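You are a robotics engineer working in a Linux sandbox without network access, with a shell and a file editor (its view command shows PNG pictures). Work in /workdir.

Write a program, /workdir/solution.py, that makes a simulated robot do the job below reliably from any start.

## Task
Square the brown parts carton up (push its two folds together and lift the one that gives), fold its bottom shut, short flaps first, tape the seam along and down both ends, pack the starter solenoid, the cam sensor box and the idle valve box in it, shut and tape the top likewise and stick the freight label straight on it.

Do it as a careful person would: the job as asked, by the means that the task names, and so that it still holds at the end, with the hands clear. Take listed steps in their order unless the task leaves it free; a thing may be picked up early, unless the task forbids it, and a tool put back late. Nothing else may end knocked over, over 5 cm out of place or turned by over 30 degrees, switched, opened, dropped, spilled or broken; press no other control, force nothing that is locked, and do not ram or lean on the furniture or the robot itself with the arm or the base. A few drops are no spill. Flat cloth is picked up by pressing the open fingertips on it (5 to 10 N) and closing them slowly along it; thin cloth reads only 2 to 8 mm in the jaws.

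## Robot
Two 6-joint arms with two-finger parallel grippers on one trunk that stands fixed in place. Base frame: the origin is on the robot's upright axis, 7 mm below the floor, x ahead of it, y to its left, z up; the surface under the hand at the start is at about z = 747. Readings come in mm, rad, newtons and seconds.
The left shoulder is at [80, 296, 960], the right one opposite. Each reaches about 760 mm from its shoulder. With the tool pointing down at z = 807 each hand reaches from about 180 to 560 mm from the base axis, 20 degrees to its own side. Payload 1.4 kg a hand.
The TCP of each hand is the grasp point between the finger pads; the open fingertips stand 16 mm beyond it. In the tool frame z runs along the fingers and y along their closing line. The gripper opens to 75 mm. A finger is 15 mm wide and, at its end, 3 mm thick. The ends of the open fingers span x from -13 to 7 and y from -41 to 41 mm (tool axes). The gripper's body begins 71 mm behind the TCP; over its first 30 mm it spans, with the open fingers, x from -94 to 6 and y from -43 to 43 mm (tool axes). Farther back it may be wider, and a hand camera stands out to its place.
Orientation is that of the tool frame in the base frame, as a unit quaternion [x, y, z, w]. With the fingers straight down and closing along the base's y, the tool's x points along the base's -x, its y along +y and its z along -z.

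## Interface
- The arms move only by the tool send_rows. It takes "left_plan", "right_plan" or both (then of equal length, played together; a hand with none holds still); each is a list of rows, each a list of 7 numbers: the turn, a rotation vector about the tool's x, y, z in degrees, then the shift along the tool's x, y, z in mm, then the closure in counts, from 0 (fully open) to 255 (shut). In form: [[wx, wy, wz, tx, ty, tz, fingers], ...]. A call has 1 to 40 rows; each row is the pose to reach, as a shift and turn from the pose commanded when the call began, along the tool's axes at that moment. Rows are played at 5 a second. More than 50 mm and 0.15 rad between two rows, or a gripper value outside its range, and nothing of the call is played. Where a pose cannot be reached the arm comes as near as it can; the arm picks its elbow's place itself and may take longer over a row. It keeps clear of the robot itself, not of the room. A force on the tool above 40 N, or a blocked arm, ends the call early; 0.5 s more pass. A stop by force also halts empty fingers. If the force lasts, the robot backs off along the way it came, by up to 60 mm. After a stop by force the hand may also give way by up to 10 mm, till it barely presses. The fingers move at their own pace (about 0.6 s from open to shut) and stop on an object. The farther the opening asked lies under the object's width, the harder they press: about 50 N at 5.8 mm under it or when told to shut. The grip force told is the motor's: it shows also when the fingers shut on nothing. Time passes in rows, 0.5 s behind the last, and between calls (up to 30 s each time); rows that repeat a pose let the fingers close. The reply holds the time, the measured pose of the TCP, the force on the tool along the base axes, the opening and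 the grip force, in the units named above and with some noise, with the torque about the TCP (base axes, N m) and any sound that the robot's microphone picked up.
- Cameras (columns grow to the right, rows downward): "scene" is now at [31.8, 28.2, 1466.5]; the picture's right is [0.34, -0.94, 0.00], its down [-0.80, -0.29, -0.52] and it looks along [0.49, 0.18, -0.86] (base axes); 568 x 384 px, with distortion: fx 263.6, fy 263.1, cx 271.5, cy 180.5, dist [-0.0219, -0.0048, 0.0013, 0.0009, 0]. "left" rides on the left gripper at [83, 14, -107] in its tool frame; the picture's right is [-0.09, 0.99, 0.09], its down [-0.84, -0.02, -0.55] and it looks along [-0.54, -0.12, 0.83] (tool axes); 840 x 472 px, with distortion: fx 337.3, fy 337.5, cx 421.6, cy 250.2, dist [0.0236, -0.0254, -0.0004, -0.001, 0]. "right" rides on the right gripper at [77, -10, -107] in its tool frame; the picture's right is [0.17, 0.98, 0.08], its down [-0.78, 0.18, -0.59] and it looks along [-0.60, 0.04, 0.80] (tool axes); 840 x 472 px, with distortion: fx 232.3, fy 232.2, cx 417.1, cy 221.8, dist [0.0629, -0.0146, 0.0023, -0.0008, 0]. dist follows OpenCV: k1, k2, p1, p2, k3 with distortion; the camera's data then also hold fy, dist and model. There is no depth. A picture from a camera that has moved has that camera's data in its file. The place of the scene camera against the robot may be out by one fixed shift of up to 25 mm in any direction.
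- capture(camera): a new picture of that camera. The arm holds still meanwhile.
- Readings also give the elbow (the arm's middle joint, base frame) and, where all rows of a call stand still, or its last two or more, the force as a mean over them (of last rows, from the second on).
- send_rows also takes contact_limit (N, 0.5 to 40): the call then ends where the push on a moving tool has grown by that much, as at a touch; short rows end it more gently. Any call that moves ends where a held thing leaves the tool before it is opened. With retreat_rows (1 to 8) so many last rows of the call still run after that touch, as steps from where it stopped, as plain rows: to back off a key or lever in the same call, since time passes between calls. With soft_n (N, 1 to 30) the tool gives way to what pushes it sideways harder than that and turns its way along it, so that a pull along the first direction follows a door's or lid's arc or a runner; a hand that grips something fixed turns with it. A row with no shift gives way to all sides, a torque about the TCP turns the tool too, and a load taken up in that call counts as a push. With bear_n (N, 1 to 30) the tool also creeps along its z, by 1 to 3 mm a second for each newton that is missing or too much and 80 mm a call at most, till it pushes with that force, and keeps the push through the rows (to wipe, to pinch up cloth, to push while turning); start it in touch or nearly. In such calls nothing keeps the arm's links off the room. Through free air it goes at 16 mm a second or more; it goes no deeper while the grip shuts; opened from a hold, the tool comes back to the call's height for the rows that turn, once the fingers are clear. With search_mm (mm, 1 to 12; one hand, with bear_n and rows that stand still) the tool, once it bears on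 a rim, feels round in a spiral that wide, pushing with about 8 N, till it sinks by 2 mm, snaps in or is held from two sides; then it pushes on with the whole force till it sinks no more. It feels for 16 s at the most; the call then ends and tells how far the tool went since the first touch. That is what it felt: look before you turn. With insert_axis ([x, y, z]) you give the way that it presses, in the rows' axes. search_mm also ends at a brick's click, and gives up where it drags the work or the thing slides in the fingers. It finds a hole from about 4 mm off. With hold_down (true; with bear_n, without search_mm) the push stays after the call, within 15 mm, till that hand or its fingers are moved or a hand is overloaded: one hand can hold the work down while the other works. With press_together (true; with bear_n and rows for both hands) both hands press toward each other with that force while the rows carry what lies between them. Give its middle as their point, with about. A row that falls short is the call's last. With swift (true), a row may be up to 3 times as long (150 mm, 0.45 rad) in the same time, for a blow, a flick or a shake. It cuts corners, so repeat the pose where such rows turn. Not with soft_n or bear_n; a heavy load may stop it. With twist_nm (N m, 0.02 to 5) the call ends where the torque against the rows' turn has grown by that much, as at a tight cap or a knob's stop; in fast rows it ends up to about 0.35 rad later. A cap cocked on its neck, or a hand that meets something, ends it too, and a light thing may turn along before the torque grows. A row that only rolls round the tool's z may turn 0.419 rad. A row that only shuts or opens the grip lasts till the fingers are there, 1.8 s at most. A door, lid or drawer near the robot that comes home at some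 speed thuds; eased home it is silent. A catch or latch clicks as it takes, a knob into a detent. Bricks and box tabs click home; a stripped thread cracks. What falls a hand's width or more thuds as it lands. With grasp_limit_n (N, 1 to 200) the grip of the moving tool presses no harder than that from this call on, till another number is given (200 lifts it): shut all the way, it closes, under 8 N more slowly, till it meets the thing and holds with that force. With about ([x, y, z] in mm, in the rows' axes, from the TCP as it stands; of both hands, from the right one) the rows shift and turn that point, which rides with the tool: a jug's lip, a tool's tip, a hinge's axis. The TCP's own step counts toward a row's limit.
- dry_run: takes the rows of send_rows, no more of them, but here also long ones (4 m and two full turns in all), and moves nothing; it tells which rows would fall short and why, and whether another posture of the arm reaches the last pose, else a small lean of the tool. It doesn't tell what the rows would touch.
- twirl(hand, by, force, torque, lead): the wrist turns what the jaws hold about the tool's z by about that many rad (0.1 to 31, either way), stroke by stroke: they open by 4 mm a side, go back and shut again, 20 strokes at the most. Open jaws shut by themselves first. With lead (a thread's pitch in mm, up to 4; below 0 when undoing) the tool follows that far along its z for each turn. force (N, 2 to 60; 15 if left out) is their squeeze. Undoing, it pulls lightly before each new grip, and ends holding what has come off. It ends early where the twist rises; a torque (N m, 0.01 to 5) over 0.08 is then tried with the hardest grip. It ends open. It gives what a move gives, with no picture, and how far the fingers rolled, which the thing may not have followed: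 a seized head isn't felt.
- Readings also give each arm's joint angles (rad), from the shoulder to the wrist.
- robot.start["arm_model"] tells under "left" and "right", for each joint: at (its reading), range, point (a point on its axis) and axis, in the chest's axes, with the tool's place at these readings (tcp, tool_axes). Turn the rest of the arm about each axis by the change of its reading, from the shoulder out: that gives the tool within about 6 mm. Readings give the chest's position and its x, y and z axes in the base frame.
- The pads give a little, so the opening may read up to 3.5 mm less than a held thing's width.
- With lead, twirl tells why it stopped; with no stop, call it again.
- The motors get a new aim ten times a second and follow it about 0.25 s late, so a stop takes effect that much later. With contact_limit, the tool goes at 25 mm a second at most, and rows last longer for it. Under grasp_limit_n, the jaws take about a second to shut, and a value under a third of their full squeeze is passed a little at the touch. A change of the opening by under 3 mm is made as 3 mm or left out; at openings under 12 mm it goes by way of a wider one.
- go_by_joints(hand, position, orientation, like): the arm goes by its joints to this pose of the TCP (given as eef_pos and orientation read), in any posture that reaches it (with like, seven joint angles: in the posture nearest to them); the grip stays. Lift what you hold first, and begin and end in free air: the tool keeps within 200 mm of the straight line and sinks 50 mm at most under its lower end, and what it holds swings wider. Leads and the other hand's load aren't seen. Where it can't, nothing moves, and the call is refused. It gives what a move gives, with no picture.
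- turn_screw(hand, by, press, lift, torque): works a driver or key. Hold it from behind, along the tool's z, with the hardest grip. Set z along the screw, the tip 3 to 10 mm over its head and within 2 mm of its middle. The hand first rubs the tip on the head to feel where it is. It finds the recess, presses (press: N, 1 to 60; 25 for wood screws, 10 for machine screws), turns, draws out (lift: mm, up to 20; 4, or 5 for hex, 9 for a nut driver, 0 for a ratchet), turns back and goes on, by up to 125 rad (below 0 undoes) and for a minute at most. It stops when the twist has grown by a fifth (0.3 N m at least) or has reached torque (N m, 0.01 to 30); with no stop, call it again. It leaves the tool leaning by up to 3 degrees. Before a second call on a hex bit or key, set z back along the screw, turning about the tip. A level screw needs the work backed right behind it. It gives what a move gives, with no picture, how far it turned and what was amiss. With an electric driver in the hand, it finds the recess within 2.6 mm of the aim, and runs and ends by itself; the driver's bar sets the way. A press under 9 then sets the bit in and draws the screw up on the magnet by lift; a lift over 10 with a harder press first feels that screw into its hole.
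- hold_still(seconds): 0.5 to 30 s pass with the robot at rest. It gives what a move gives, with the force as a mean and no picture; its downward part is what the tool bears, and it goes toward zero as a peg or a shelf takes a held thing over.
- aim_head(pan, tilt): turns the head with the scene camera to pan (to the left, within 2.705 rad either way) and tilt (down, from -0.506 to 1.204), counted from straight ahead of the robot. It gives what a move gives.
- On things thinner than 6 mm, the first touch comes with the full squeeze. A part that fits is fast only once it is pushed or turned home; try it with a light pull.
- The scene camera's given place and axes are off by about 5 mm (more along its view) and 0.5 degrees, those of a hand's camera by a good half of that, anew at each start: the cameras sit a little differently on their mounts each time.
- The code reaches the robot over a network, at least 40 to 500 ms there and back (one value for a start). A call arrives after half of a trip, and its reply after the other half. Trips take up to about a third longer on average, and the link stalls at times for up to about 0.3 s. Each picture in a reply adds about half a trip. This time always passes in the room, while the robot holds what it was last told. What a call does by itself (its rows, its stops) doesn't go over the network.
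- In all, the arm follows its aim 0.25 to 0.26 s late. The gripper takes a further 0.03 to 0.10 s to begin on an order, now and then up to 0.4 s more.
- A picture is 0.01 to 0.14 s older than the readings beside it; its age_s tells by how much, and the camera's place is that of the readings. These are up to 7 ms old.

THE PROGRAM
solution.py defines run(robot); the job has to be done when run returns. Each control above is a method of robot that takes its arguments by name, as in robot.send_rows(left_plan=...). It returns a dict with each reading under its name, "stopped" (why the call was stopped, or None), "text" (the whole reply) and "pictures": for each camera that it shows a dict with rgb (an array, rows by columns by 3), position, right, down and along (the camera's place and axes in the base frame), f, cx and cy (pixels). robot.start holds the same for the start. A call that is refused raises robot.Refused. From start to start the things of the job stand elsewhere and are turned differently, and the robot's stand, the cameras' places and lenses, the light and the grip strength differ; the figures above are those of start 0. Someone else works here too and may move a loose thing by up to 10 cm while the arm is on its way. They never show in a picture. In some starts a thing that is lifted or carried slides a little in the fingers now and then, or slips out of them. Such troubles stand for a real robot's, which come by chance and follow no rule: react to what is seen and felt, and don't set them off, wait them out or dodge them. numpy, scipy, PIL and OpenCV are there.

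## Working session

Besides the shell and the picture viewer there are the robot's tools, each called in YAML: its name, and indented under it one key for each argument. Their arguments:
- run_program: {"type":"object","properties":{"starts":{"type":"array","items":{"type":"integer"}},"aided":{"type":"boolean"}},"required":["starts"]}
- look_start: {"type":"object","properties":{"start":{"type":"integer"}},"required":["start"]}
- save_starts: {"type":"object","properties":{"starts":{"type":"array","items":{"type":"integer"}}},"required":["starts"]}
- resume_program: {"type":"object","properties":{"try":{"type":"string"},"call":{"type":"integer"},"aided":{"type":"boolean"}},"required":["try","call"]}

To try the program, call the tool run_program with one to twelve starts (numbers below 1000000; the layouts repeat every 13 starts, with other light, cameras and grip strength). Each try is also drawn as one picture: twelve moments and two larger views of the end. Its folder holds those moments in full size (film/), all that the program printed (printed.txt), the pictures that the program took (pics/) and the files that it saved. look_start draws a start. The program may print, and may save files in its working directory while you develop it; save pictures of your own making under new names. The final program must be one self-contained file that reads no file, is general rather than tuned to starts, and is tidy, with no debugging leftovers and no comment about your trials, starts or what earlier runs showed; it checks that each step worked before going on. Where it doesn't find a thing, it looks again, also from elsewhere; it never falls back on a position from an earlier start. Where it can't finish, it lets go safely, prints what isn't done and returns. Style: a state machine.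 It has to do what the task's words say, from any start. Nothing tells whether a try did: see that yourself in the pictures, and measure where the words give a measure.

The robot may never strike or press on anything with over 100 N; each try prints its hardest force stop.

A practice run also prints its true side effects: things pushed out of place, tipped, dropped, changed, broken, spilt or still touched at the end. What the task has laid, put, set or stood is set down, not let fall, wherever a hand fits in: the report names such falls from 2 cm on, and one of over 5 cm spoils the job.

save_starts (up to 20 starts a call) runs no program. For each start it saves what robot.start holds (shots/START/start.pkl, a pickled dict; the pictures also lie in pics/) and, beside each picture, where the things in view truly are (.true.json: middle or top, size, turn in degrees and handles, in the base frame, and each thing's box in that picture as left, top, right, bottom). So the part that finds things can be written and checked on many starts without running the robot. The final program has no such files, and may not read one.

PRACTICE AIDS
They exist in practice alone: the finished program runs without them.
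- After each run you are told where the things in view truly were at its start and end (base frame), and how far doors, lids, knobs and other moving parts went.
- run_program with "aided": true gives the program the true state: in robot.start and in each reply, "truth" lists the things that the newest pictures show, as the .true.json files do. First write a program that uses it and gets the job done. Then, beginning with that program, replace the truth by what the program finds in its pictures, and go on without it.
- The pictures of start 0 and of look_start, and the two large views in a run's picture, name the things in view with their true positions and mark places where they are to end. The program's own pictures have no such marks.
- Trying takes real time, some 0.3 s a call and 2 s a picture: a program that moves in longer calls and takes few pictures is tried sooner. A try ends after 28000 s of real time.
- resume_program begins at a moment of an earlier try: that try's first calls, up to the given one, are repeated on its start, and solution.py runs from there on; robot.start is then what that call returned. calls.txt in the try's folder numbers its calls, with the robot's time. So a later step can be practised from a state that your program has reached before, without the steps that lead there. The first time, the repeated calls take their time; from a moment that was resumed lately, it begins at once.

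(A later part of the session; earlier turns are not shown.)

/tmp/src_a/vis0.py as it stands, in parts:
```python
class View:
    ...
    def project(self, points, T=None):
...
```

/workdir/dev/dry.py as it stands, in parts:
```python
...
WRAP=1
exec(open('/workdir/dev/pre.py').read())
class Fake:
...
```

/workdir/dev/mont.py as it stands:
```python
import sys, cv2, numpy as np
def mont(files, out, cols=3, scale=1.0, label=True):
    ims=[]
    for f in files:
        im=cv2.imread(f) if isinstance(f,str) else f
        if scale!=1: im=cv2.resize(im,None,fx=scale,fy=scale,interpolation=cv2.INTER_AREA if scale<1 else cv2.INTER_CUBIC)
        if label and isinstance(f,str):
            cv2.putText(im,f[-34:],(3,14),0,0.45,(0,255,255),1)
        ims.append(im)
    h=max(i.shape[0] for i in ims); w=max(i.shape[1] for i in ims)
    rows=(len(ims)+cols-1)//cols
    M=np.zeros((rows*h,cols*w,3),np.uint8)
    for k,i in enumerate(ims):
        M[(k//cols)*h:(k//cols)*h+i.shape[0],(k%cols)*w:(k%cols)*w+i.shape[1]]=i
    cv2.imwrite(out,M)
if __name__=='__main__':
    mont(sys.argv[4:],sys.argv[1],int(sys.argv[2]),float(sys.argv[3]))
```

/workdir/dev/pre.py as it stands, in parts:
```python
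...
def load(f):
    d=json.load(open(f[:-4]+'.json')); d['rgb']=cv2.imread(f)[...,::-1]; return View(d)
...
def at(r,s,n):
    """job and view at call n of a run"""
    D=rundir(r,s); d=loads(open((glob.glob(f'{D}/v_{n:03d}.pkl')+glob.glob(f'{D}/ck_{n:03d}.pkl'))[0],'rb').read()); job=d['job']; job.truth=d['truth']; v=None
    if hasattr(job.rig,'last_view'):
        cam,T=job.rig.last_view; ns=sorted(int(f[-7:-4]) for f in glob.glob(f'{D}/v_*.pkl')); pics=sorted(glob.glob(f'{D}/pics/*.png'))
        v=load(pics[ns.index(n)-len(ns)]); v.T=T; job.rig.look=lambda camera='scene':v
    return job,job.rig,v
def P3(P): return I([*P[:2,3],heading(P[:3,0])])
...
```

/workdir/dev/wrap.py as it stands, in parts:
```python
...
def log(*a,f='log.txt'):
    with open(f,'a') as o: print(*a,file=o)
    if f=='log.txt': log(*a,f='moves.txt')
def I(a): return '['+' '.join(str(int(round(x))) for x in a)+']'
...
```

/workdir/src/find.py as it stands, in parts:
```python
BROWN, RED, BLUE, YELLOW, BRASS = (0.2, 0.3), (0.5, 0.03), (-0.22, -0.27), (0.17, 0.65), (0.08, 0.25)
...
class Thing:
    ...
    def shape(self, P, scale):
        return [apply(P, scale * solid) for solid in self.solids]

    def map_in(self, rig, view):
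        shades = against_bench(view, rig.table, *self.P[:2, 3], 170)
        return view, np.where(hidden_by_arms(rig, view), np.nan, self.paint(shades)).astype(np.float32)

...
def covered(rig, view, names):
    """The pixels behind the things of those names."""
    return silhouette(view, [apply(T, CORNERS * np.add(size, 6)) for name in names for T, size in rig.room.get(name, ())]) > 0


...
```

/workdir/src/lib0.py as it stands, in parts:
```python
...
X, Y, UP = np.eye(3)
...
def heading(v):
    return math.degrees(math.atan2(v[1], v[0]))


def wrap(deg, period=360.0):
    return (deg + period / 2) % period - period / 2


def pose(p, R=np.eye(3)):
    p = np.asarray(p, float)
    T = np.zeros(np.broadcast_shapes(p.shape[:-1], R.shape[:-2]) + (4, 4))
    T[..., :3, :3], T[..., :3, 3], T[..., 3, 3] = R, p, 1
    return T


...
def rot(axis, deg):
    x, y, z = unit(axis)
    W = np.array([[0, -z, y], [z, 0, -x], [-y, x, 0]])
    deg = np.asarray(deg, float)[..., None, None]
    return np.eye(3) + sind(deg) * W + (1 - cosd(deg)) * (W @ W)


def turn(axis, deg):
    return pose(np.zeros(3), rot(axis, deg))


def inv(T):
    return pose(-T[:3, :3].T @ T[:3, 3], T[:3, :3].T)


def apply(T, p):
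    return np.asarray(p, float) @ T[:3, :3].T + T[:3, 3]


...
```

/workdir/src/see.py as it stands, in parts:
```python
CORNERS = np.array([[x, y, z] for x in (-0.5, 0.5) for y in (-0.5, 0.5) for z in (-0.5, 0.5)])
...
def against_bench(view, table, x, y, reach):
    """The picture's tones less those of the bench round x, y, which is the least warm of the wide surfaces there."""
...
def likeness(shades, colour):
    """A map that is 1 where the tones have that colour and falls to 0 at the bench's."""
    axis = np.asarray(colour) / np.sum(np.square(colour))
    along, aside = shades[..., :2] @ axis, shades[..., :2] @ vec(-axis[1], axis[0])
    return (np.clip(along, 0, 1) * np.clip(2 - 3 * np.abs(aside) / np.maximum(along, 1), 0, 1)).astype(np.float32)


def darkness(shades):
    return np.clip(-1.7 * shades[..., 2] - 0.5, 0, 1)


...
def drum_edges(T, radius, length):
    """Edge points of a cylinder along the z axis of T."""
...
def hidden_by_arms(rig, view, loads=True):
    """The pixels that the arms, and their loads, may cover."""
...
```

View /tmp/m.jpg

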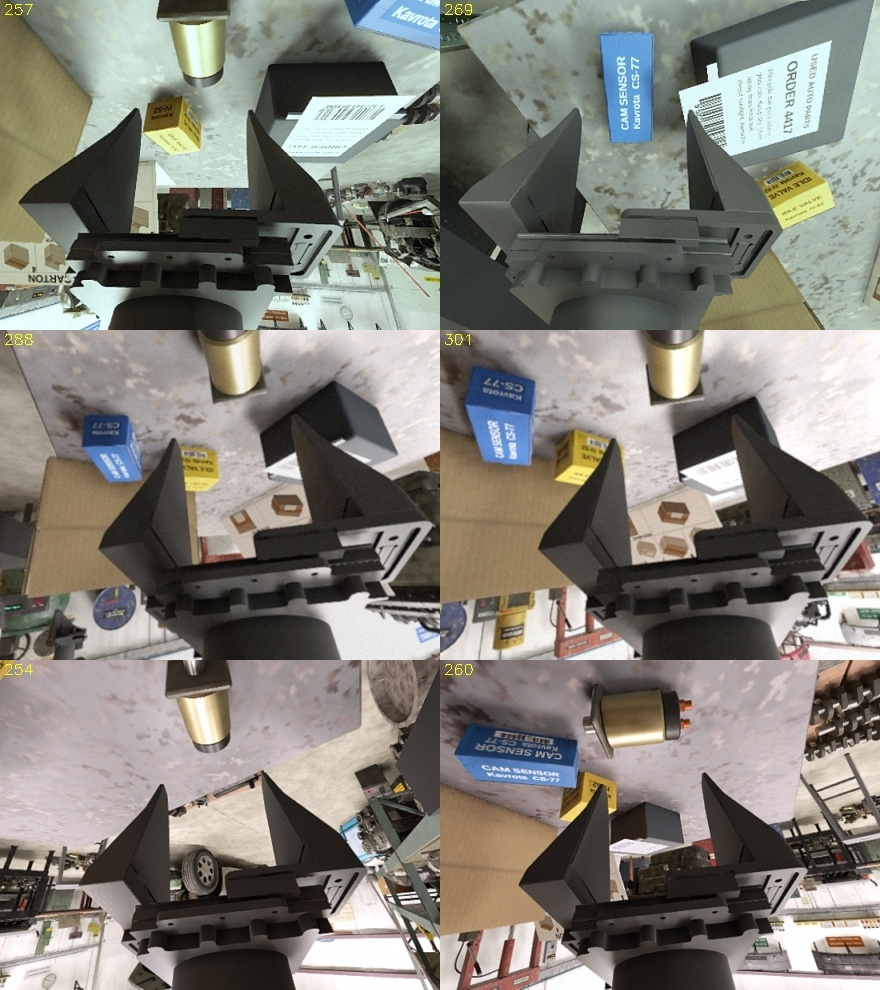

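```bash
cd /workdir && for s in 57 58 55; do echo "--- $s"; awk '/^== .* fold_top_short 0/{p=1} /^== .* tape_top/{p=0} p' runs/085_start$s/moves.txt | grep -v -E "park|travel|reach_for|unpinch" | awk '/ latch$/{p=1} p' | cut -c1-150 | head -$([ $s = 55 ] && echo 24 || echo 32); done
```

```text
--- 57
358 latch
  361 pinch<latch l[540 -23 911] d[1 0 3] r[0 0 0] F[-1 0 1] o40.0
  362 pinch<latch l[540 -22 911] d[1 0 3] r[0 0 0] F[0 3 0] o2.6
  364 latch<fold_top_short r[467 -79 852] d[-5 7 4] r[1 0 1] F[0 3 5] o0.0
  365 latch<fold_top_short l[502 -33 898] d[0 0 2] r[-1 1 0] F[1 -1 2] o2.5
  366 latch<fold_top_short r[471 -86 935] d[-1 0 -3] r[1 0 0] F[0 0 -1] o0.0
  368 latch<fold_top_short l[479 -40 870] d[-1 -1 1] r[0 1 0] F[-2 2 4] o2.5
  369 latch<fold_top_short l[501 -33 897] d[0 0 2] r[0 0 0] F[-1 1 1] o2.5
373  seen 0 [487 -139 -71] d [-3 -1 1] 90 [86 0 86 28] [97 77] |  |[575 -114 785] y-72 t90
== 373 fold_top_long 0 993 s cpu 112
373  place settle [540 -45 -28] 11
373 tow [540 -45 -28]
  376 pinch<tow l[410 -165 908] d[1 0 3] r[0 0 0] F[-1 1 0] o39.5
  377 pinch<tow l[410 -165 909] d[1 0 3] r[0 -1 0] F[0 0 0] o2.8
  378 tow<settle l[504 -114 909] d[3 4 3] r[1 -1 0] F[-3 1 1] o2.6
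  379 tow<settle l[503 -116 909] d[-1 -2 1] r[0 0 0] F[-2 0 0] o2.6
383  seen 0 [542 -44 -28] d [2 1 0] 90 [86 0 86 28] [90] |  |[584 28 785] y-28 t90
383  place settle [540 -45 -28] 11
383 bend -1 1
  386 pinch<bend r[446 -88 907] d[-1 -2 0] r[0 0 0] F[0 0 0] o40.0
  387 pinch<bend r[446 -87 905] d[-1 -1 -2] r[0 0 0] F[1 0 0] o2.6
  388 bend<fold_long r[481 -22 913] d[5 12 42] r[14 -10 0] F[-5 -2 14] o4.7
  389 bend<fold_long r[448 -85 905] d[0 2 -3] r[-1 1 1] F[2 1 0] o2.6
!! 391 something keeps a flap from folding @ bend<fold_long<fold_top_long<step
== 391 fold_top_long 1 1060 s cpu 131
  392 withdraw<step r[409 -65 907] d[1 1 -1] r[0 0 1] F[1 0 0] o59.6
  393 back_off<withdraw r[408 -67 984] d[-1 -1 -3] r[0 0 0] F[-2 -2 0] o59.6
395  seen 0 [546 -42 -26] d [4 1 2] 90 [86 0 86 28] [90 90] |  |[587 29 785] y-26 t90
395  place settle [540 -45 -28] 11
395 bend -1 1
  398 pinch<bend r[453 -86 911] d[0 2 4] r[1 -1 1] F[-1 0 0] o39.7
  399 pinch<bend r[452 -87 913] d[0 1 6] r[0 -1 0] F[-2 0 4] o2.6
--- 58
337 latch
  340 pinch<latch l[537 -14 919] d[2 2 3] r[0 0 0] F[-1 0 0] o40.0
  341 pinch<latch l[537 -13 919] d[2 4 3] r[0 0 0] F[-1 2 0] o2.6
  343 latch<fold_top_short r[465 -76 861] d[-4 5 5] r[1 1 1] F[-1 2 3] o0.0
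  344 latch<fold_top_short l[500 -25 906] d[2 3 2] r[-1 1 0] F[0 2 3] o2.6
  345 latch<fold_top_short r[466 -80 945] d[-2 1 -1] r[1 1 0] F[1 1 0] o0.0
  347 latch<fold_top_short l[477 -32 880] d[0 2 1] r[0 0 0] F[1 1 4] o2.6
  348 latch<fold_top_short l[499 -26 907] d[1 2 3] r[0 -1 0] F[-2 3 1] o2.6
352  seen 0 [485 -135 -70] d [-3 -1 1] 90 [86 0 86 26] [97 78] |  |[579 -106 796] y-72 t90
== 352 fold_top_long 0 915 s cpu 104
352  place settle [540 -45 -28] 11
352 tow [540 -45 -28]
  355 pinch<tow l[409 -161 916] d[2 2 2] r[0 0 0] F[1 0 0] o39.5
  356 pinch<tow l[411 -161 917] d[3 2 2] r[0 0 0] F[0 1 0] o2.6
  357 tow<settle l[501 -117 917] d[0 1 2] r[0 0 0] F[-4 0 0] o2.6
  358 tow<settle l[501 -119 917] d[-1 -2 0] r[0 0 0] F[-3 0 0] o2.6
362  seen 0 [539 -50 -28] d [-1 -5 0] 90 [86 0 86 27] [83] |  |[587 24 797] y-29 t90
362  place settle [540 -45 -28] 11
362 bend -1 1
  365 pinch<bend r[413 -77 916] d[-2 0 -1] r[0 0 0] F[0 1 0] o40.0
  366 pinch<bend r[413 -78 915] d[-2 0 -1] r[0 0 0] F[0 1 0] o2.6
  367 bend<fold_long r[449 -21 910] d[3 5 30] r[15 -9 -1] F[-4 -5 12] o6.0
  368 bend<fold_long r[419 -75 914] d[3 3 -2] r[1 0 0] F[2 2 0] o2.6
!! 370 something keeps a flap from folding @ bend<fold_long<fold_top_long<step
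== 370 fold_top_long 1 988 s cpu 130
  371 withdraw<step r[378 -57 923] d[1 0 -1] r[1 0 0] F[1 0 0] o59.8
  372 back_off<withdraw r[340 -37 979] d[1 0 -3] r[-1 0 0] F[0 0 1] o59.8
374  seen 0 [548 -52 -27] d [9 -2 1] 90 [86 0 86 24] [92 92] |  |[596 21 797] y-28 t90
374  place settle [540 -45 -28] 11
374 bend -1 1
  377 pinch<bend l[421 -85 921] d[-4 -3 5] r[-1 0 0] F[-4 1 1] o39.8
  378 pinch<bend l[423 -83 920] d[-2 -2 4] r[0 0 0] F[-1 0 1] o0.0
--- 55
337 latch
  340 pinch<latch l[517 4 922] d[0 0 1] r[0 0 0] F[0 1 0] o39.9
  341 pinch<latch l[518 4 923] d[1 0 2] r[0 0 0] F[-1 1 0] o2.7
  343 latch<fold_top_short r[446 -54 864] d[-3 6 3] r[1 0 1] F[0 1 4] o0.0
  344 latch<fold_top_short l[481 -7 910] d[1 0 1] r[0 1 0] F[2 -2 1] o2.7
  345 latch<fold_top_short r[448 -60 949] d[-1 1 -2] r[0 1 0] F[0 0 1] o0.0
  347 latch<fold_top_short l[459 -13 883] d[0 0 0] r[0 1 0] F[1 -1 3] o2.7
  348 latch<fold_top_short l[480 -6 910] d[0 1 1] r[0 0 0] F[-3 1 2] o2.7
352  seen 0 [465 -113 -71] d [-2 0 2] 90 [86 0 86 29] [94 81] |  |[546 -83 799] y-72 t90
== 352 fold_top_long 0 1008 s cpu 60
352  place settle [460 -125 -40] 14
352 tow [460 -125 -40]
  355 pinch<tow l[387 -138 919] d[-1 2 0] r[0 0 0] F[-1 1 0] o39.5
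  356 pinch<tow l[389 -138 920] d[1 1 1] r[0 -1 0] F[1 0 0] o2.7
  357 tow<settle l[402 -190 921] d[-5 -2 2] r[-1 0 -1] F[0 1 0] o2.7
  358 tow<settle l[402 -190 921] d[-1 0 0] r[0 0 0] F[1 -2 0] o2.7
362  seen 0 [454 -133 -40] d [-6 -8 0] 90 [86 0 86 29] [81] |  |[508 -67 799] y-42 t90
362 bend -1 1
  365 pinch<bend l[326 -134 923] d[-2 0 2] r[0 0 0] F[-1 0 0] o39.5
  366 pinch<bend l[328 -133 922] d[0 1 1] r[0 0 0] F[0 1 0] o2.7
  367 bend<fold_long l[363 -97 909] d[-5 -8 24] r[-1 -5 -2] F[-4 2 13] o12.5
  368 bend<fold_long l[358 -107 917] d[5 0 8] r[-1 -2 0] F[0 1 0] o2.7
372  seen 0 [460 -142 -41] d [6 -9 -1] 90 [86 28 86 28] [95 77] |  |[516 -78 799] y-43 t90
372 press_shut -1 1
```

```bash
cd /workdir && for d in runs/08[1345]_*; do awk '/confirm starter solenoid/{p=1;n=0} p&&/fetch/{n++; if(n==2||n==3) printf "%s %s %s %s | ", $6,$7,$8,$NF; if(n==3){p=0; print ""}}' $d/moves.txt | sed "s#^#$(basename $d) #"; done; python3 -c "
import json,glob
for f in sorted(glob.glob('/workdir/shots/*/pics/000_scene.true.json'))[:4]:
    d=json.load(open(f)); d=d if isinstance(d,list) else d.get('things')
    print([(t['name'][:8],t.get('size')) for t in d if 'solenoid' in t['name'] or 'feeder' in t['name']])
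"; cat src/model.py | sed -n 1,60p
```

```text
081_start0 d[-3 4 1] o44.9 | d[-5 4 -1] o44.9 | 
083_start3 d[1 -2 0] o40.3 | d[-2 -1 0] o40.3 | 
083_start4 d[-1 2 0] o43.5 | d[-1 1 -5] o43.5 | 
084_start41 d[2 0 3] o40.9 | d[1 -1 -2] o40.9 | 
084_start46 d[-2 1 1] o75.0 | d[4 -2 3] o47.5 | d[0 -2 -1] o47.5 | 
084_start48 d[0 -1 0] o40.0 | d[0 1 -2] o40.0 | 
084_start49 d[0 0 1] o39.2 | d[3 0 2] o39.2 | 
085_start53 d[0 -1 1] o42.8 | d[1 0 -3] o42.8 | 
085_start55 d[1 -1 0] o40.7 | d[-2 0 -2] o40.7 | 
085_start57 d[0 -1 0] o38.7 | d[1 1 0] o38.7 | 
085_start58 d[-2 0 2] o74.9 | d[0 0 1] o43.4 | d[2 -1 -3] o43.4 | 
085_start59 d[1 0 1] o40.3 | early, stopped in check_arrival<fetch<put_in<pack | 
085_start59 is no longer confirm<fetch<put_in<pack | 085_start60 d[1 0 1] o75.1 | d[0 -2 -1] o75.1 | d[0 0 -2] o41.6 | d[-5 2 -2] o41.6 | 
[('starter ', [105.0, 53.0, 49.0]), ('label fe', [120.0, 118.0, 75.0])]
[('starter ', [99.0, 51.0, 48.0]), ('label fe', [120.0, 118.0, 75.0])]
[('starter ', [93.0, 47.0, 47.0]), ('label fe', [120.0, 118.0, 75.0])]
[('starter ', [106.0, 54.0, 48.0])]
FINGER_BALLS = np.array([[-1, 1, 12, 4], [2, 2, 2, 5], [-10, 2, 2, 5], [-20, 3, -8, 5], [0, 4, -14, 7], [-16, 5, -20, 7],
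                         [-32, 5, -22, 6], [-2, 8, -35, 9], [-25, 8, -37, 10], [-48, 8, -39, 9], [-5, 12, -54, 12],
                         [-35, 12, -55, 12], [-62, 12, -56, 12], [-88, 12, -59, 10]], float)
BODY_BALLS = np.array([[x, y, -76, 17] for x in (-10, -44, -78) for y in (-35, 0, 35)]
                      + [[-44, 0, z, 30] for z in (-105, -140, -175)]
                      + [[x, 0, -126, 9] for x in (0, 20, 40, 60)] + [[86, 0, -122, 24]], float)
LENGTH, WIDTH, HEIGHT, FLAP, CARD = 230.0, 160.0, 101.0, 80.0, 3.5


def hand_balls(width):
    """Balls (x, y, z, radius in the tool's axes) that fill out a hand opened to `width`."""
    finger = FINGER_BALLS + [0, width / 2, 0, 0]
    return np.vstack([finger, finger * [1, -1, 1, 1], BODY_BALLS])


def moved(T, balls):
    centres = balls[:, :3] @ np.swapaxes(T[..., :3, :3], -1, -2) + T[..., None, :3, 3]
    return np.concatenate([centres, np.broadcast_to(balls[:, 3:], centres.shape[:-1] + (1,))], -1)


def arm_balls(arm, q, tool_balls):
    """Balls round an arm and its hand, in the base frame, for one posture or many."""
    shoulder, elbow, pitch, wrist, axis, T = links(arm.hand, q + np.radians(arm.error[:6]))
    centres = [elbow + s * (pitch - elbow) for s in np.linspace(0, 1, 6)]
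    over = np.cross(pitch - elbow, np.cross(pitch - wrist, axis)) / WRIST
    centres += [elbow + s * (pitch - elbow) + 0.24 * (1 - s) * over for s in (0.27, 0.48)]
    centres += [(shoulder + elbow) / 2, wrist + 62 * axis]
    base = arm.base(arm.error)
    centres = apply(base, np.stack(centres, -2))
    radii = np.broadcast_to(vec(60, 65, 58, 50, 42, 42, 57, 44, 48, 40)[:, None], centres.shape[:-1] + (1,))
    return np.concatenate([np.concatenate([centres, radii], -1), moved(base @ T, tool_balls)], -2)


def box_gap(balls, boxes):
    """The least distance between each set of balls and a list of boxes (pose, size)."""
    gap = np.full(balls.shape[:-2], 1e3)
    for T, size in boxes:
        d = np.abs(apply(inv(T), balls[..., :3])) - np.asarray(size) / 2
        d = np.sqrt((np.maximum(d, 0) ** 2).sum(-1)) + np.minimum(d.max(-1), 0)
        gap = np.minimum(gap, (d - balls[..., 3]).min(-1))
    return gap


def ball_gap(balls, others):
    a, b = balls[..., :3], others[..., :3]
    squares = (a * a).sum(-1)[..., None] + (b * b).sum(-1)[..., None, :] - 2 * a @ np.swapaxes(b, -1, -2)
    return (np.sqrt(np.maximum(squares, 0)) - balls[..., 3:] - others[..., None, :, 3]).min((-1, -2))


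def wall(K, side, square=90.0):
    """A wall's middle, x pointing out of it. Sides 0 to 3: right end, back, left end, front."""
    across = WIDTH / 2 * vec(cosd(square), sind(square), 0)
    place = (LENGTH / 2 * X, across + 2 * Y, -LENGTH / 2 * X, -across - 2 * Y)[side]
    return K @ pose(place, rot(UP, 90 * side + (0 if side % 2 else square - 90)))


def hinge(K, side, end=1, square=90.0):
    """A flap's hinge: x points out of the wall, z along the unfolded flap."""
    return wall(K, side, square) @ turn(X, 90 - 90 * end) @ pose([0, 0, HEIGHT / 2 - (0 if side % 2 else CARD)])
```

```bash
cd /workdir && cat src/see.py; cat dev/pre.py
```

```text
CORNERS = np.array([[x, y, z] for x in (-0.5, 0.5) for y in (-0.5, 0.5) for z in (-0.5, 0.5)])
EDGE_POINTS = np.array([[a + s * (b - a), a + (s + 0.02) * (b - a)] for i, a in enumerate(CORNERS) for b in CORNERS[:i]
                        if np.abs(a - b).sum() == 1 for s in np.linspace(0.06, 0.92, 9)])


def tones(rgb):
    """The logarithms of red over green, of green over blue, and of the brightness."""
    logs = np.log(cv2.GaussianBlur(np.asarray(rgb, np.float32), (0, 0), 0.7) + 6)
    return np.dstack([logs[..., :2] - logs[..., 1:], logs.mean(-1)])


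def against_bench(view, table, x, y, reach):
    """The picture's tones less those of the bench round x, y, which is the least warm of the wide surfaces there."""
    found = tones(view.rgb)
    near = pick(found, view.project(level_grid(x - reach, x + reach, y - reach, y + reach, table, reach / 25)), np.nan)
    near = near[~np.isnan(near[..., 0])]
    if len(near) < 50:
        return found - np.median(found, (0, 1))
    warmth = near[:, 0] + near[:, 1]
    return found - np.median(near[np.abs(warmth - np.percentile(warmth, 30)) < 0.15], 0)


def likeness(shades, colour):
    """A map that is 1 where the tones have that colour and falls to 0 at the bench's."""
    axis = np.asarray(colour) / np.sum(np.square(colour))
    along, aside = shades[..., :2] @ axis, shades[..., :2] @ vec(-axis[1], axis[0])
    return (np.clip(along, 0, 1) * np.clip(2 - 3 * np.abs(aside) / np.maximum(along, 1), 0, 1)).astype(np.float32)


def darkness(shades):
    return np.clip(-1.7 * shades[..., 2] - 0.5, 0, 1)


def bareness(shades):
    return np.clip(2 - 10 * np.linalg.norm(shades[..., :2], axis=-1), 0, 1) * (1 - darkness(shades))


def silhouette(view, hulls, scale=1):
    mask = np.zeros((scale * view.h, scale * view.w), np.uint8)
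    for points in hulls:
        px = view.project(points.reshape(-1, 3))
        px = px[px[:, 0] > -9e3]
        if len(px) > 2:
            cv2.fillConvexPoly(mask, cv2.convexHull(np.round(scale * (px + 0.5) - 0.5).astype(np.int32)), 1)
    return mask


def pick(image, px, border=0):
    px = px.astype(np.float32)
    return cv2.remap(image, px[..., 0], px[..., 1], cv2.INTER_LINEAR, borderValue=border)


def corners(boxes):
    return np.concatenate([apply(T, CORNERS * size) for T, size in boxes])


def box_edges(boxes):
    return [apply(T, EDGE_POINTS * size) for T, size in boxes]


def drum_edges(T, radius, length):
    """Edge points of a cylinder along the z axis of T."""
    def at(angle, s):
        return radius * cosd(angle), radius * sind(angle), s * length
    rims = [[at(a, s), at(a + 3, s)] for a in range(0, 360, 15) for s in (-0.5, 0.5)]
    sides = [[at(a, s), at(a, s + 0.03)] for a in range(0, 360, 20) for s in np.linspace(-0.4, 0.4, 6)]
    return apply(T, np.array(rims + sides))


def outline_matches(view, likely, solids, reach):
    """For the edge points on the solids' outline: their numbers, normals and the nearest step in the map."""
    px = view.project(np.concatenate(solids))
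    run = px[:, 1] - px[:, 0]
    length = np.linalg.norm(run, axis=1)
    px, normal = px[:, 0], run[:, ::-1] * [1, -1] / (length[:, None] + 1e-9)
    sides = pick(silhouette(view, solids, 3).astype(np.float32),
                 3 * (px[:, None] + normal[:, None] * [[-0.7], [0.7]] + 0.5) - 0.5, np.nan)
    normal *= np.sign(sides[:, :1] - sides[:, 1:])
    on = np.flatnonzero((np.abs(sides[:, 0] - sides[:, 1]) > 0.9) & (length > 0.08))
    if not len(on):
        return on, normal[on], px[on], 0
    steps = np.arange(-reach - 3, reach + 3.1, 0.25)
    profile = pick(likely, px[on, None] + normal[on, None] * steps[:, None], np.nan)
    seen = ~np.isnan(profile).any(1)
    taps = np.linspace(-3, 3, 25)
    taps = -taps * np.exp(-taps ** 2 / 3)
    fall = np.lib.stride_tricks.sliding_window_view(np.nan_to_num(profile), 25, 1) @ taps / taps[:12].sum()
    best = np.argmax(fall * (1 - 0.3 * (steps[12:-12] / reach) ** 2), 1)
    good = seen & (fall.max(1) > 0.25) & (best > 0) & (best < fall.shape[1] - 1)
    return on[good], normal[on[good]], (px[on] + normal[on] * steps[12:-12][best, None])[good], int(seen.sum())


def fit_outline(maps, shape, x, spread, reaches=(12, 7, 4, 2.5)):
    """Fits shape(x), a list of convex solids, to maps of (view, likeness). Also gives the share of it that fits."""
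    prior, share = np.array(x, float), 0.0
    for reach in reaches:
        found = [outline_matches(view, likely, shape(x), reach) for view, likely in maps]

        def residuals(x):
            points = np.concatenate(shape(x))[:, 0]
            return np.concatenate([((view.project(points[on]) - target) * normal).sum(1)
                                   for (view, _), (on, normal, target, _) in zip(maps, found)])

        if sum(len(f[0]) for f in found) < 8:
            return prior, 0.0
        x = refine(residuals, x, spread, 4, prior, reach / 4)
        share = np.sum(np.abs(residuals(x)) < 1.2) / sum(f[3] for f in found)
    return x, share


def patch(x, y, z, length, width, step=14.0):
    """Points that fill a level rectangle."""
    return np.array([[x + u, y + v, z] for u in np.linspace(-length / 2, length / 2, 1 + round(length / step))
                     for v in np.linspace(-width / 2, width / 2, 1 + round(width / step))])


def rim(x, y, z, length, width, step=20.0):
    points = patch(x, y, z, length, width, step)
    return points[(np.abs(points[:, 0] - x) > length / 2 - 1) | (np.abs(points[:, 1] - y) > width / 2 - 1)]


def search(view, table, area, yaws, marks):
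    """The best score that marks (a map, a weight, level points) collect in an area, and the x, y and yaw of it."""
    step, best = 4.0, (-1e9,)
    pad = 2 + int(max(np.linalg.norm(points[:, :2], axis=1).max() for _, _, points in marks) / step)
    grid = level_grid(*(np.array(area) + pad * step * vec(-1, 1, -1, 1)), table, step)
    layers = [weight / len(points) * cv2.GaussianBlur(view.sample(grid + points[0, 2] * UP, image), (0, 0), 0.8)
              for image, weight, points in marks]
    for yaw in yaws:
        total = sum(layer[pad - i:-pad - i, pad - j:-pad - j] for layer, (_, _, points) in zip(layers, marks)
                    for i, j, _ in np.round(points @ rot(UP, yaw).T / step).astype(int))
        _, value, _, (col, row) = cv2.minMaxLoc(total)
        best = max(best, (value, *grid[pad + row, pad + col, :2], yaw))
    return best[0], vec(*best[1:])


def hidden_by_arms(rig, view, loads=True):
    """The pixels that the arms, and their loads, may cover."""
    mask, eye = np.zeros((view.h, view.w), np.uint8), view.T[:3, 3]
    ring = np.column_stack([cosd(np.arange(0, 360, 30)), sind(np.arange(0, 360, 30)), np.zeros(12)])
    for hand, arm in rig.arms.items():
        width = rig.opening(hand)
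        balls = arm_balls(arm, rig.joints(hand), tool_balls(arm, width) if loads else hand_balls(width))
        away = np.linalg.norm(balls[:, :3] - eye, axis=1)
        mask |= silhouette(view, [b[:3] + (b[3] + 3 + d / 100) * ring @ frame(b[:3] - eye, view.T[:3, 1]).T
                                  for b, d in zip(balls, away) if d > b[3] + 75])
    return mask > 0
import os,json,glob,sys,time
for _f in ['src/'+m for m in 'lib0 vis0 rig calib model plan see find fold tape turn pack top label job'.split()]: exec(compile(open(f'/workdir/{_f}.py').read(),f'/workdir/{_f}.py','exec'))
_w=open('/workdir/dev/wrap.py').read()
exec(compile(_w if 'WRAP' in globals() else _w.split("@around(Rig,'play')")[0],'/workdir/dev/wrap.py','exec'))
sys.path.insert(0,'/workdir/dev')
from mont import mont
LAY=pickle.load(open('/workdir/dev/lay.pkl','rb')); LS=[0,1,2,3,4,5,6,7,9,10,11,12]
def load(f):
    d=json.load(open(f[:-4]+'.json')); d['rgb']=cv2.imread(f)[...,::-1]; return View(d)
def loadsnap(f):
    v=View.__new__(View); v.__dict__.update(pickle.load(open(f[:-4]+'.pkl','rb'))); v.rgb=cv2.imread(f)[...,::-1].copy(); return v
def overlay(view,solids,scale=2,col=(0,255,255),im=None):
    if im is None: im=cv2.resize(view.rgb[...,::-1],None,fx=scale,fy=scale,interpolation=cv2.INTER_CUBIC)
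    for p in view.project(np.concatenate(solids)[:,0]): cv2.circle(im,tuple(np.round((p+.5)*scale-.5).astype(int).tolist()),int(scale>2),col,-1)
    return im
def world(s):
    """job with things found from the data run 078"""
    d=pickle.load(open(f'/workdir/runs/078_start{s}/ck_cal.pkl','rb'))
    class R: start=pickle.load(open('/workdir/shots/8/start.pkl','rb')); Refused=KeyboardInterrupt
    job=Job(R); rig=job.rig
    for h in HANDS: rig.arms[h].__dict__.update(d['rig']['arms'][h])
    for k in ('reading','scene_error','table'): setattr(rig,k,d['rig'][k])
    rig.room=fixtures(rig.table)
    p=np.concatenate(pickle.load(open('/workdir/dev/inl.pkl','rb'))[s]); p=p[cKDTree(p).query_ball_point(p,35,return_length=True)>=5][:,:2]+rig.scene_error[:2]; rig.outline=cv2.convexHull(p.astype(np.float32))
    v=loadsnap(glob.glob(f'/workdir/runs/078_start{s}/s_*_m.png')[0]); rig.look=lambda camera='scene':v
    job.state=job.find_things(); del rig.look
    return job
def rundir(r,s=None): return sorted(glob.glob(f'/workdir/runs/{r:03d}_start{"*" if s is None else s}'))[0]
def at(r,s,n):
    """job and view at call n of a run"""
    D=rundir(r,s); d=loads(open((glob.glob(f'{D}/v_{n:03d}.pkl')+glob.glob(f'{D}/ck_{n:03d}.pkl'))[0],'rb').read()); job=d['job']; job.truth=d['truth']; v=None
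    if hasattr(job.rig,'last_view'):
        cam,T=job.rig.last_view; ns=sorted(int(f[-7:-4]) for f in glob.glob(f'{D}/v_*.pkl')); pics=sorted(glob.glob(f'{D}/pics/*.png'))
        v=load(pics[ns.index(n)-len(ns)]); v.T=T; job.rig.look=lambda camera='scene':v
    return job,job.rig,v
def P3(P): return I([*P[:2,3],heading(P[:3,0])])
_world=world
def world(s): return loads(open('/workdir/runs/079_start8/ck_046.pkl','rb').read())['job'] if s==8 else _world(s)
```

```bash
cd /workdir && cat > /tmp/s1.py <<'E'
exec(open('/workdir/dev/pre.py').read())
import re
cases=[]
for D in sorted(glob.glob('/workdir/runs/08[1345]_*')):
    r,s=map(int,re.findall(r'(\d+)_start(\d+)',D)[0])
    for l in open(D+'/log.txt'):
        if 'confirm starter' in l: cases.append((r,s,int(l.split()[0])))
pickle.dump(cases,open('/tmp/solcases.pkl','wb'))
ims=[]
for r,s,n in cases:
    job,rig,v=at(r,s,n); p=job.parts[0]; c=v.project(p.P[:3,3][None])[0].astype(int)
    im=cv2.copyMakeBorder(v.rgb[...,::-1],100,100,100,100,0)[c[1]:c[1]+200,c[0]:c[0]+200].copy(); cv2.putText(im,f'{s}:{n} {job.truth["starter solenoid"]["size"]}',(2,12),0,0.35,(0,0,255),1); ims.append(im)
mont(ims,'/tmp/m.jpg',6); print(len(ims))
E
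python3 /tmp/s1.py
```

```text
19
```

View /tmp/m.jpg

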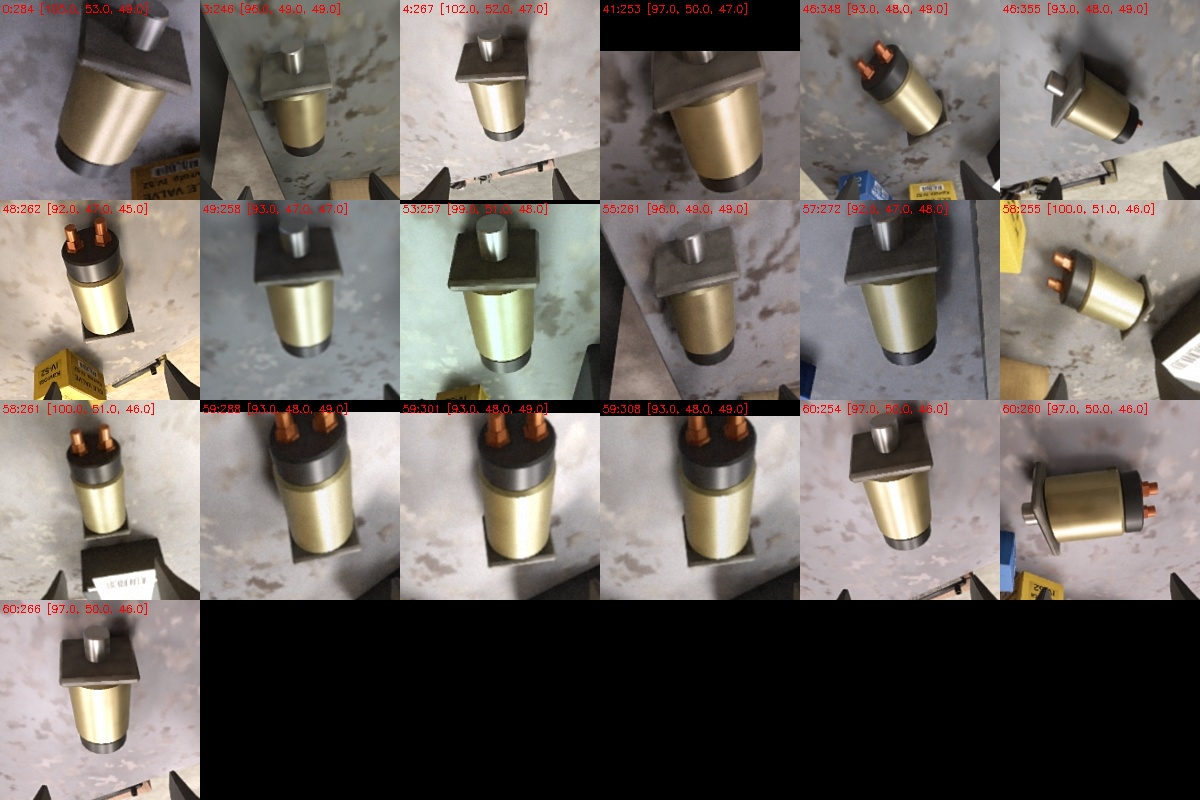

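```bash
cd /workdir && sed -n 1,12p src/lib0.py && grep -n "def refine" -A16 src/*.py | cut -d- -f3- | head -24; cat src/vis0.py | sed -n 1,40p
```

```text
import math
from contextlib import suppress

import numpy as np
import cv2
from scipy.spatial import cKDTree
from scipy.spatial.transform import Rotation as Rot

X, Y, UP = np.eye(3)
HANDS = ("left", "right")
SIDE = {"left": 1.0, "right": -1.0}
JOINT_LO = np.array([-2.58309, -1.53589, 0.03491, -1.53589, 0.03491, -2.05949])
src/vis0.py:41:def refine(residuals, x, spread, rounds=6, prior=None, soft=1.0):
    """Robust Gauss-Newton; `spread` is how far each unknown is expected to lie from `prior`."""
    x, spread = np.array(x, float), np.asarray(spread, float)
    prior = np.zeros(len(x)) if prior is None else np.array(prior, float)
    for _ in range(rounds):
        r = residuals(x)
        J = np.column_stack([(residuals(x + 1e-3 * e) - r) / 1e-3 for e in np.diag(spread)])
        w = 1 / (1 + (r / max(soft, 1.5 * np.median(np.abs(r)))) ** 2)
        step = np.linalg.solve(J.T @ (J * w[:, None]) + np.eye(len(x)), J.T @ (w * r) + (x - prior) / spread)
        x -= step * spread
        if np.abs(step).max() < 2e-3:
            break
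    return x
class View:
    """A picture with its lens and its place."""

    def __init__(self, pic):
        self.rgb = np.ascontiguousarray(pic["rgb"])
        self.K = np.array([[pic["f"], 0, pic["cx"]], [0, pic.get("fy", pic["f"]), pic["cy"]], [0, 0, 1.0]])
        self.dist = np.array(pic.get("dist", np.zeros(5)), float)
        u, _, vt = np.linalg.svd(np.column_stack([pic["right"], pic["down"], pic["along"]]))
        self.T = pose(pic["position"], u @ vt)
        self.h, self.w = self.rgb.shape[:2]
        r = np.linspace(0, 2.6, 131)
        slope = 1 + 3 * self.dist[0] * r ** 2 + 5 * self.dist[1] * r ** 4 + 7 * self.dist[4] * r ** 6
        self.reach = r[np.minimum.accumulate(slope) > 0.35][-1]

    def project(self, points, T=None):
        c = apply(inv(self.T if T is None else T), points)
        z = np.maximum(c[..., 2], 1e-3)
        x, y = c[..., 0] / z, c[..., 1] / z
        k1, k2, p1, p2, k3 = self.dist
        r2 = np.minimum(x * x + y * y, self.reach ** 2)
        g = 1 + r2 * (k1 + r2 * (k2 + r2 * k3))
        u = x * g + 2 * p1 * x * y + p2 * (r2 + 2 * x * x)
        v = y * g + p1 * (r2 + 2 * y * y) + 2 * p2 * x * y
        out = np.stack([self.K[0, 0] * u + self.K[0, 2], self.K[1, 1] * v + self.K[1, 2]], -1)
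        return np.where((x * x + y * y > self.reach ** 2)[..., None], -1e4, out)

    def rays(self, pixels):
        px = np.asarray(pixels, float)
        xy = cv2.undistortPoints(px.reshape(-1, 1, 2), self.K, self.dist).reshape(px.shape)
        return np.concatenate([xy, np.ones(px.shape[:-1] + (1,))], -1) @ self.T[:3, :3].T

    def on_level(self, pixels, z):
        d = self.rays(pixels)
        return self.T[:3, 3] + d * ((z - self.T[2, 3]) / d[..., 2:])

    def sample(self, points, image=None):
        px = self.project(points).astype(np.float32)
        return cv2.remap(self.rgb if image is None else image, px[..., 0], px[..., 1], cv2.INTER_LINEAR)
```

```bash
cd /workdir && cat > /tmp/s2.py <<'E'
exec(open('/workdir/dev/pre.py').read())
from scipy.optimize import minimize
cases=pickle.load(open('/tmp/solcases.pkl','rb'))
PIECES=[(-27.5,CORNERS*(5,50,46),-0.6),(0,drum_edges(turn(Y,90),22,50)[:48,0],1.0),(31,drum_edges(turn(Y,90),20,12)[:48,0],-1.0)]
def paint(sh):
    dark=darkness(sh); b=likeness(sh,BRASS)
    return (b-dark*(1-b)).astype(np.float32)
def fitit(rig,p,view,likely):
    px=view.project(apply(p.P,CORNERS*(150,150,50))); px=px[px[:,0]>-9e3]
    (x0,y0),(x1,y1)=np.clip(np.array([px.min(0),px.max(0)]).astype(int),0,[view.w,view.h]); zoom=160/max(x1-x0,y1-y0)
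    win=cv2.resize(likely[y0:y1,x0:x1],None,fx=zoom,fy=zoom); seen=np.isfinite(win); win=np.nan_to_num(win)
    def placed(x): s=1+x[3]/300; return pose([*(p.P[:2,3]+x[:2]),rig.table+s*p.level],rot(UP,2*x[2])@p.P[:3,:3]),s
    def draw(x):
        P,s=placed(x); eye=apply(inv(P),view.T[:3,3])[0]; d=np.zeros(win.shape,np.float32)
        for at,pts,tone in sorted(PIECES,key=lambda q:-abs(1.8*q[0]-eye)):
            q=zoom*(view.project(apply(P,s*(pts+at*X)))+.5-(x0,y0))-.5
            cv2.fillConvexPoly(d,cv2.convexHull(np.round(16*q).astype(np.int32)),tone,shift=4)
        return d*seen
    def cost(x):
        d=draw(x); return -(d*win).sum()/np.sqrt((d*d).sum()+1)*(1-(x[3]/70)**2)
    rs=[minimize(cost,x,method='Nelder-Mead',options=dict(initial_simplex=x+np.vstack([np.zeros(4),7*np.eye(4)]),maxfev=120,xatol=.3,fatol=1)) for x in np.outer(np.arange(0,180,22.5),[0,0,1,0])]
    rs.sort(key=lambda r:r.fun); d=draw(rs[0].x)
    alt=[r.fun/rs[0].fun for r in rs if abs(wrap(4*(r.x[2]-rs[0].x[2])))>40]
    return *placed(rs[0].x),(d*win).sum()/(d*d).sum(),max(alt,default=0),win,d
ims=[]
for r,s,n in cases:
    job,rig,v=at(r,s,n); p=job.parts[0]; p.paint=paint; t=job.truth['starter solenoid']
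    view,l=p.map_in(rig,v); l[covered(rig,v,[k for k in (*rig.things,'carton') if k!=p.name])]=np.nan
    t0=time.time(); P,sc,share,alt,win,d=fitit(rig,p,v,l)
    print(s,n,P3(p.P),P3(P),'d',I([*(P[:2,3]-t['centre'][:2]),wrap(heading(P[:3,0])-t['yaw'])]),f'scale {sc:.2f} {t["size"][0]/98:.2f} share {share:.2f} alt {alt:.2f} {time.time()-t0:.1f}s')
    im=cv2.cvtColor((127+127*win).astype(np.uint8),cv2.COLOR_GRAY2BGR); im[cv2.Canny((127+127*d).astype(np.uint8),30,60)>0]=(0,0,255); ims.append(cv2.copyMakeBorder(im,0,170-im.shape[0],0,170-im.shape[1],0))
mont(ims,'/tmp/m.jpg',7)
E
python3 /tmp/s2.py
```

```text
0 284 [335 259 -13] [343 255 45] d [0 -3 82] scale 1.00 1.07 share 0.61 alt 0.94 0.1s
3 246 [271 174 -93] [277 157 -169] d [8 -12 -77] scale 1.00 0.98 share 0.51 alt 0.98 0.1s
4 267 [524 272 -117] [527 278 -21] d [4 12 -88] scale 0.98 1.04 share 0.41 alt 0.96 0.1s
41 253 [503 128 -116] [495 109 -34] d [-17 -11 76] scale 1.01 0.99 share 0.51 alt 0.98 0.2s
46 348 [415 299 -88] [422 301 124] d [0 2 2] scale 1.01 0.95 share 0.60 alt 0.76 0.2s
46 355 [416 300 -102] [425 302 125] d [3 3 3] scale 1.01 0.95 share 0.71 alt 0.91 0.1s
48 262 [368 239 -124] [362 232 -123] d [4 2 1] scale 1.03 0.94 share 0.49 alt 0.61 0.1s
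49 258 [392 236 162] [385 239 -21] d [-16 1 -1] scale 1.01 0.95 share 0.54 alt 0.86 0.1s
53 257 [396 139 172] [391 139 -91] d [-12 0 -85] scale 1.01 1.01 share 0.48 alt 0.97 0.1s
55 261 [269 173 -96] [277 158 -171] d [8 -11 -79] scale 0.98 0.98 share 0.60 alt 0.93 0.1s
57 272 [378 226 -108] [375 220 70] d [-9 -3 -8] scale 1.03 0.94 share 0.53 alt 0.99 0.1s
58 255 [542 118 122] [545 126 178] d [-9 0 2] scale 1.04 1.02 share 0.36 alt 0.90 0.1s
58 261 [552 124 175] [560 128 -83] d [6 2 101] scale 1.00 1.02 share 0.45 alt 0.98 0.1s
59 288 [421 291 120] [427 299 122] d [5 0 0] scale 1.01 0.95 share 0.46 alt 0.80 0.1s
59 301 [421 271 139] [429 277 134] d [8 0 0] scale 1.01 0.95 share 0.45 alt 0.81 0.1s
59 308 [421 271 140] [428 277 133] d [7 0 -1] scale 1.02 0.95 share 0.45 alt 0.80 0.1s
60 254 [340 283 -116] [330 273 -6] d [10 -8 -74] scale 1.01 0.99 share 0.43 alt 0.96 0.1s
60 260 [341 286 157] [338 276 67] d [18 -5 -1] scale 1.02 0.99 share 0.72 alt 0.93 0.2s
60 266 [337 277 71] [332 275 -8] d [12 -6 -76] scale 1.01 0.99 share 0.41 alt 0.96 0.1s
```

View /tmp/m.jpg

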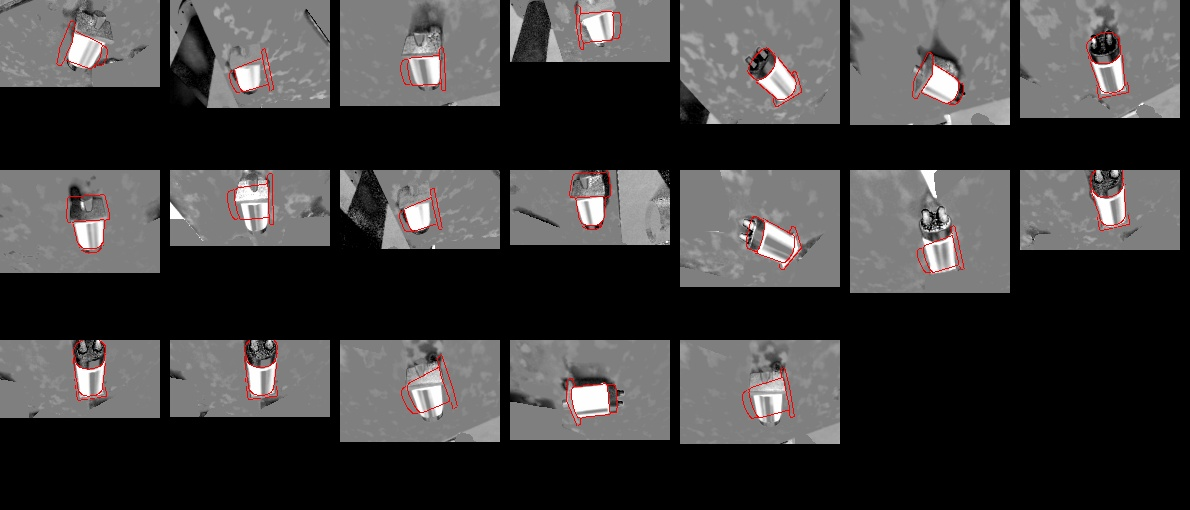

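```bash
cd /workdir && python3 - <<'E'
s=open('/tmp/s2.py').read()
s=s.replace("-0.6),(0,","(1,-0.5)),(0,").replace("[:48,0],1.0)","[:48,0],(1,1))").replace("[:48,0],-1.0)","[:48,0],(1,-1))")
s=s.replace("""    dark=darkness(sh); b=likeness(sh,BRASS)
    return (b-dark*(1-b)).astype(np.float32)""","""    b=likeness(sh,BRASS)
    return np.dstack([np.clip(np.maximum(b,2*np.abs(sh[...,2]))-.25,0,.75)/.75,np.clip(2.5*sh[...,1]+1.3*sh[...,2],-1,1)]).astype(np.float32)""")
s=s.replace("view,l=p.map_in(rig,v); l[","l=paint(against_bench(v,rig.table,*p.P[:2,3],110)); l[hidden_by_arms(rig,v)|")
s=s.replace("im=cv2.cvtColor((127+127*win).astype(np.uint8),cv2.COLOR_GRAY2BGR); im[cv2.Canny((127+127*d)","im=np.dstack([255*win[...,0],127+127*win[...,1],127+127*win[...,1]]).astype(np.uint8); im[cv2.Canny((127+127*d[...,1])")
open('/tmp/s2.py','w').write(s)
E
python3 /tmp/s2.py
```

```text
0 284 [335 259 -13] [333 266 154] d [-10 8 -169] scale 1.02 1.07 share 0.75 alt 0.69 0.2s
3 246 [271 174 -93] [267 171 -85] d [-2 2 7] scale 1.00 0.98 share 0.63 alt 0.95 0.2s
4 267 [524 272 -117] [518 261 63] d [-5 -5 -4] scale 1.04 1.04 share 0.67 alt 0.00 0.2s
41 253 [503 128 -116] [506 119 -102] d [-6 -1 8] scale 1.01 0.99 share 0.78 alt 0.91 0.2s
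46 348 [415 299 -88] [422 299 122] d [0 0 0] scale 0.99 0.95 share 0.75 alt 0.63 0.2s
46 355 [416 300 -102] [417 297 69] d [-5 -2 -53] scale 1.02 0.95 share 0.76 alt 0.00 0.2s
48 262 [368 239 -124] [361 228 -128] d [3 -2 -4] scale 1.01 0.94 share 0.62 alt 0.00 0.2s
49 258 [392 236 162] [385 239 -19] d [-16 1 1] scale 1.01 0.95 share 0.81 alt 0.57 0.2s
53 257 [396 139 172] [397 140 -8] d [-6 1 -2] scale 1.01 1.01 share 0.74 alt 0.00 0.2s
55 261 [269 173 -96] [267 172 -88] d [-2 3 4] scale 1.00 0.98 share 0.73 alt 0.63 0.2s
57 272 [378 226 -108] [375 221 67] d [-9 -2 -11] scale 1.01 0.94 share 0.81 alt 0.00 0.2s
58 255 [542 118 122] [546 125 175] d [-8 -1 -1] scale 1.02 1.02 share 0.67 alt 0.00 0.2s
58 261 [552 124 175] [546 125 176] d [-8 -1 0] scale 1.02 1.02 share 0.67 alt 0.46 0.2s
59 288 [421 291 120] [427 301 -52] d [5 2 -174] scale 1.00 0.95 share 0.75 alt 0.00 0.2s
59 301 [421 271 139] [429 277 138] d [8 0 4] scale 1.00 0.95 share 0.68 alt 0.00 0.2s
59 308 [421 271 140] [429 277 138] d [8 0 4] scale 1.00 0.95 share 0.67 alt 0.00 0.2s
60 254 [340 283 -116] [334 272 65] d [14 -9 -3] scale 1.01 0.99 share 0.74 alt 0.49 0.2s
60 260 [341 286 157] [326 280 -28] d [6 -1 -96] scale 1.01 0.99 share 0.73 alt 0.92 0.2s
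60 266 [337 277 71] [333 271 65] d [13 -10 -3] scale 1.02 0.99 share 0.73 alt 0.00 0.2s
```

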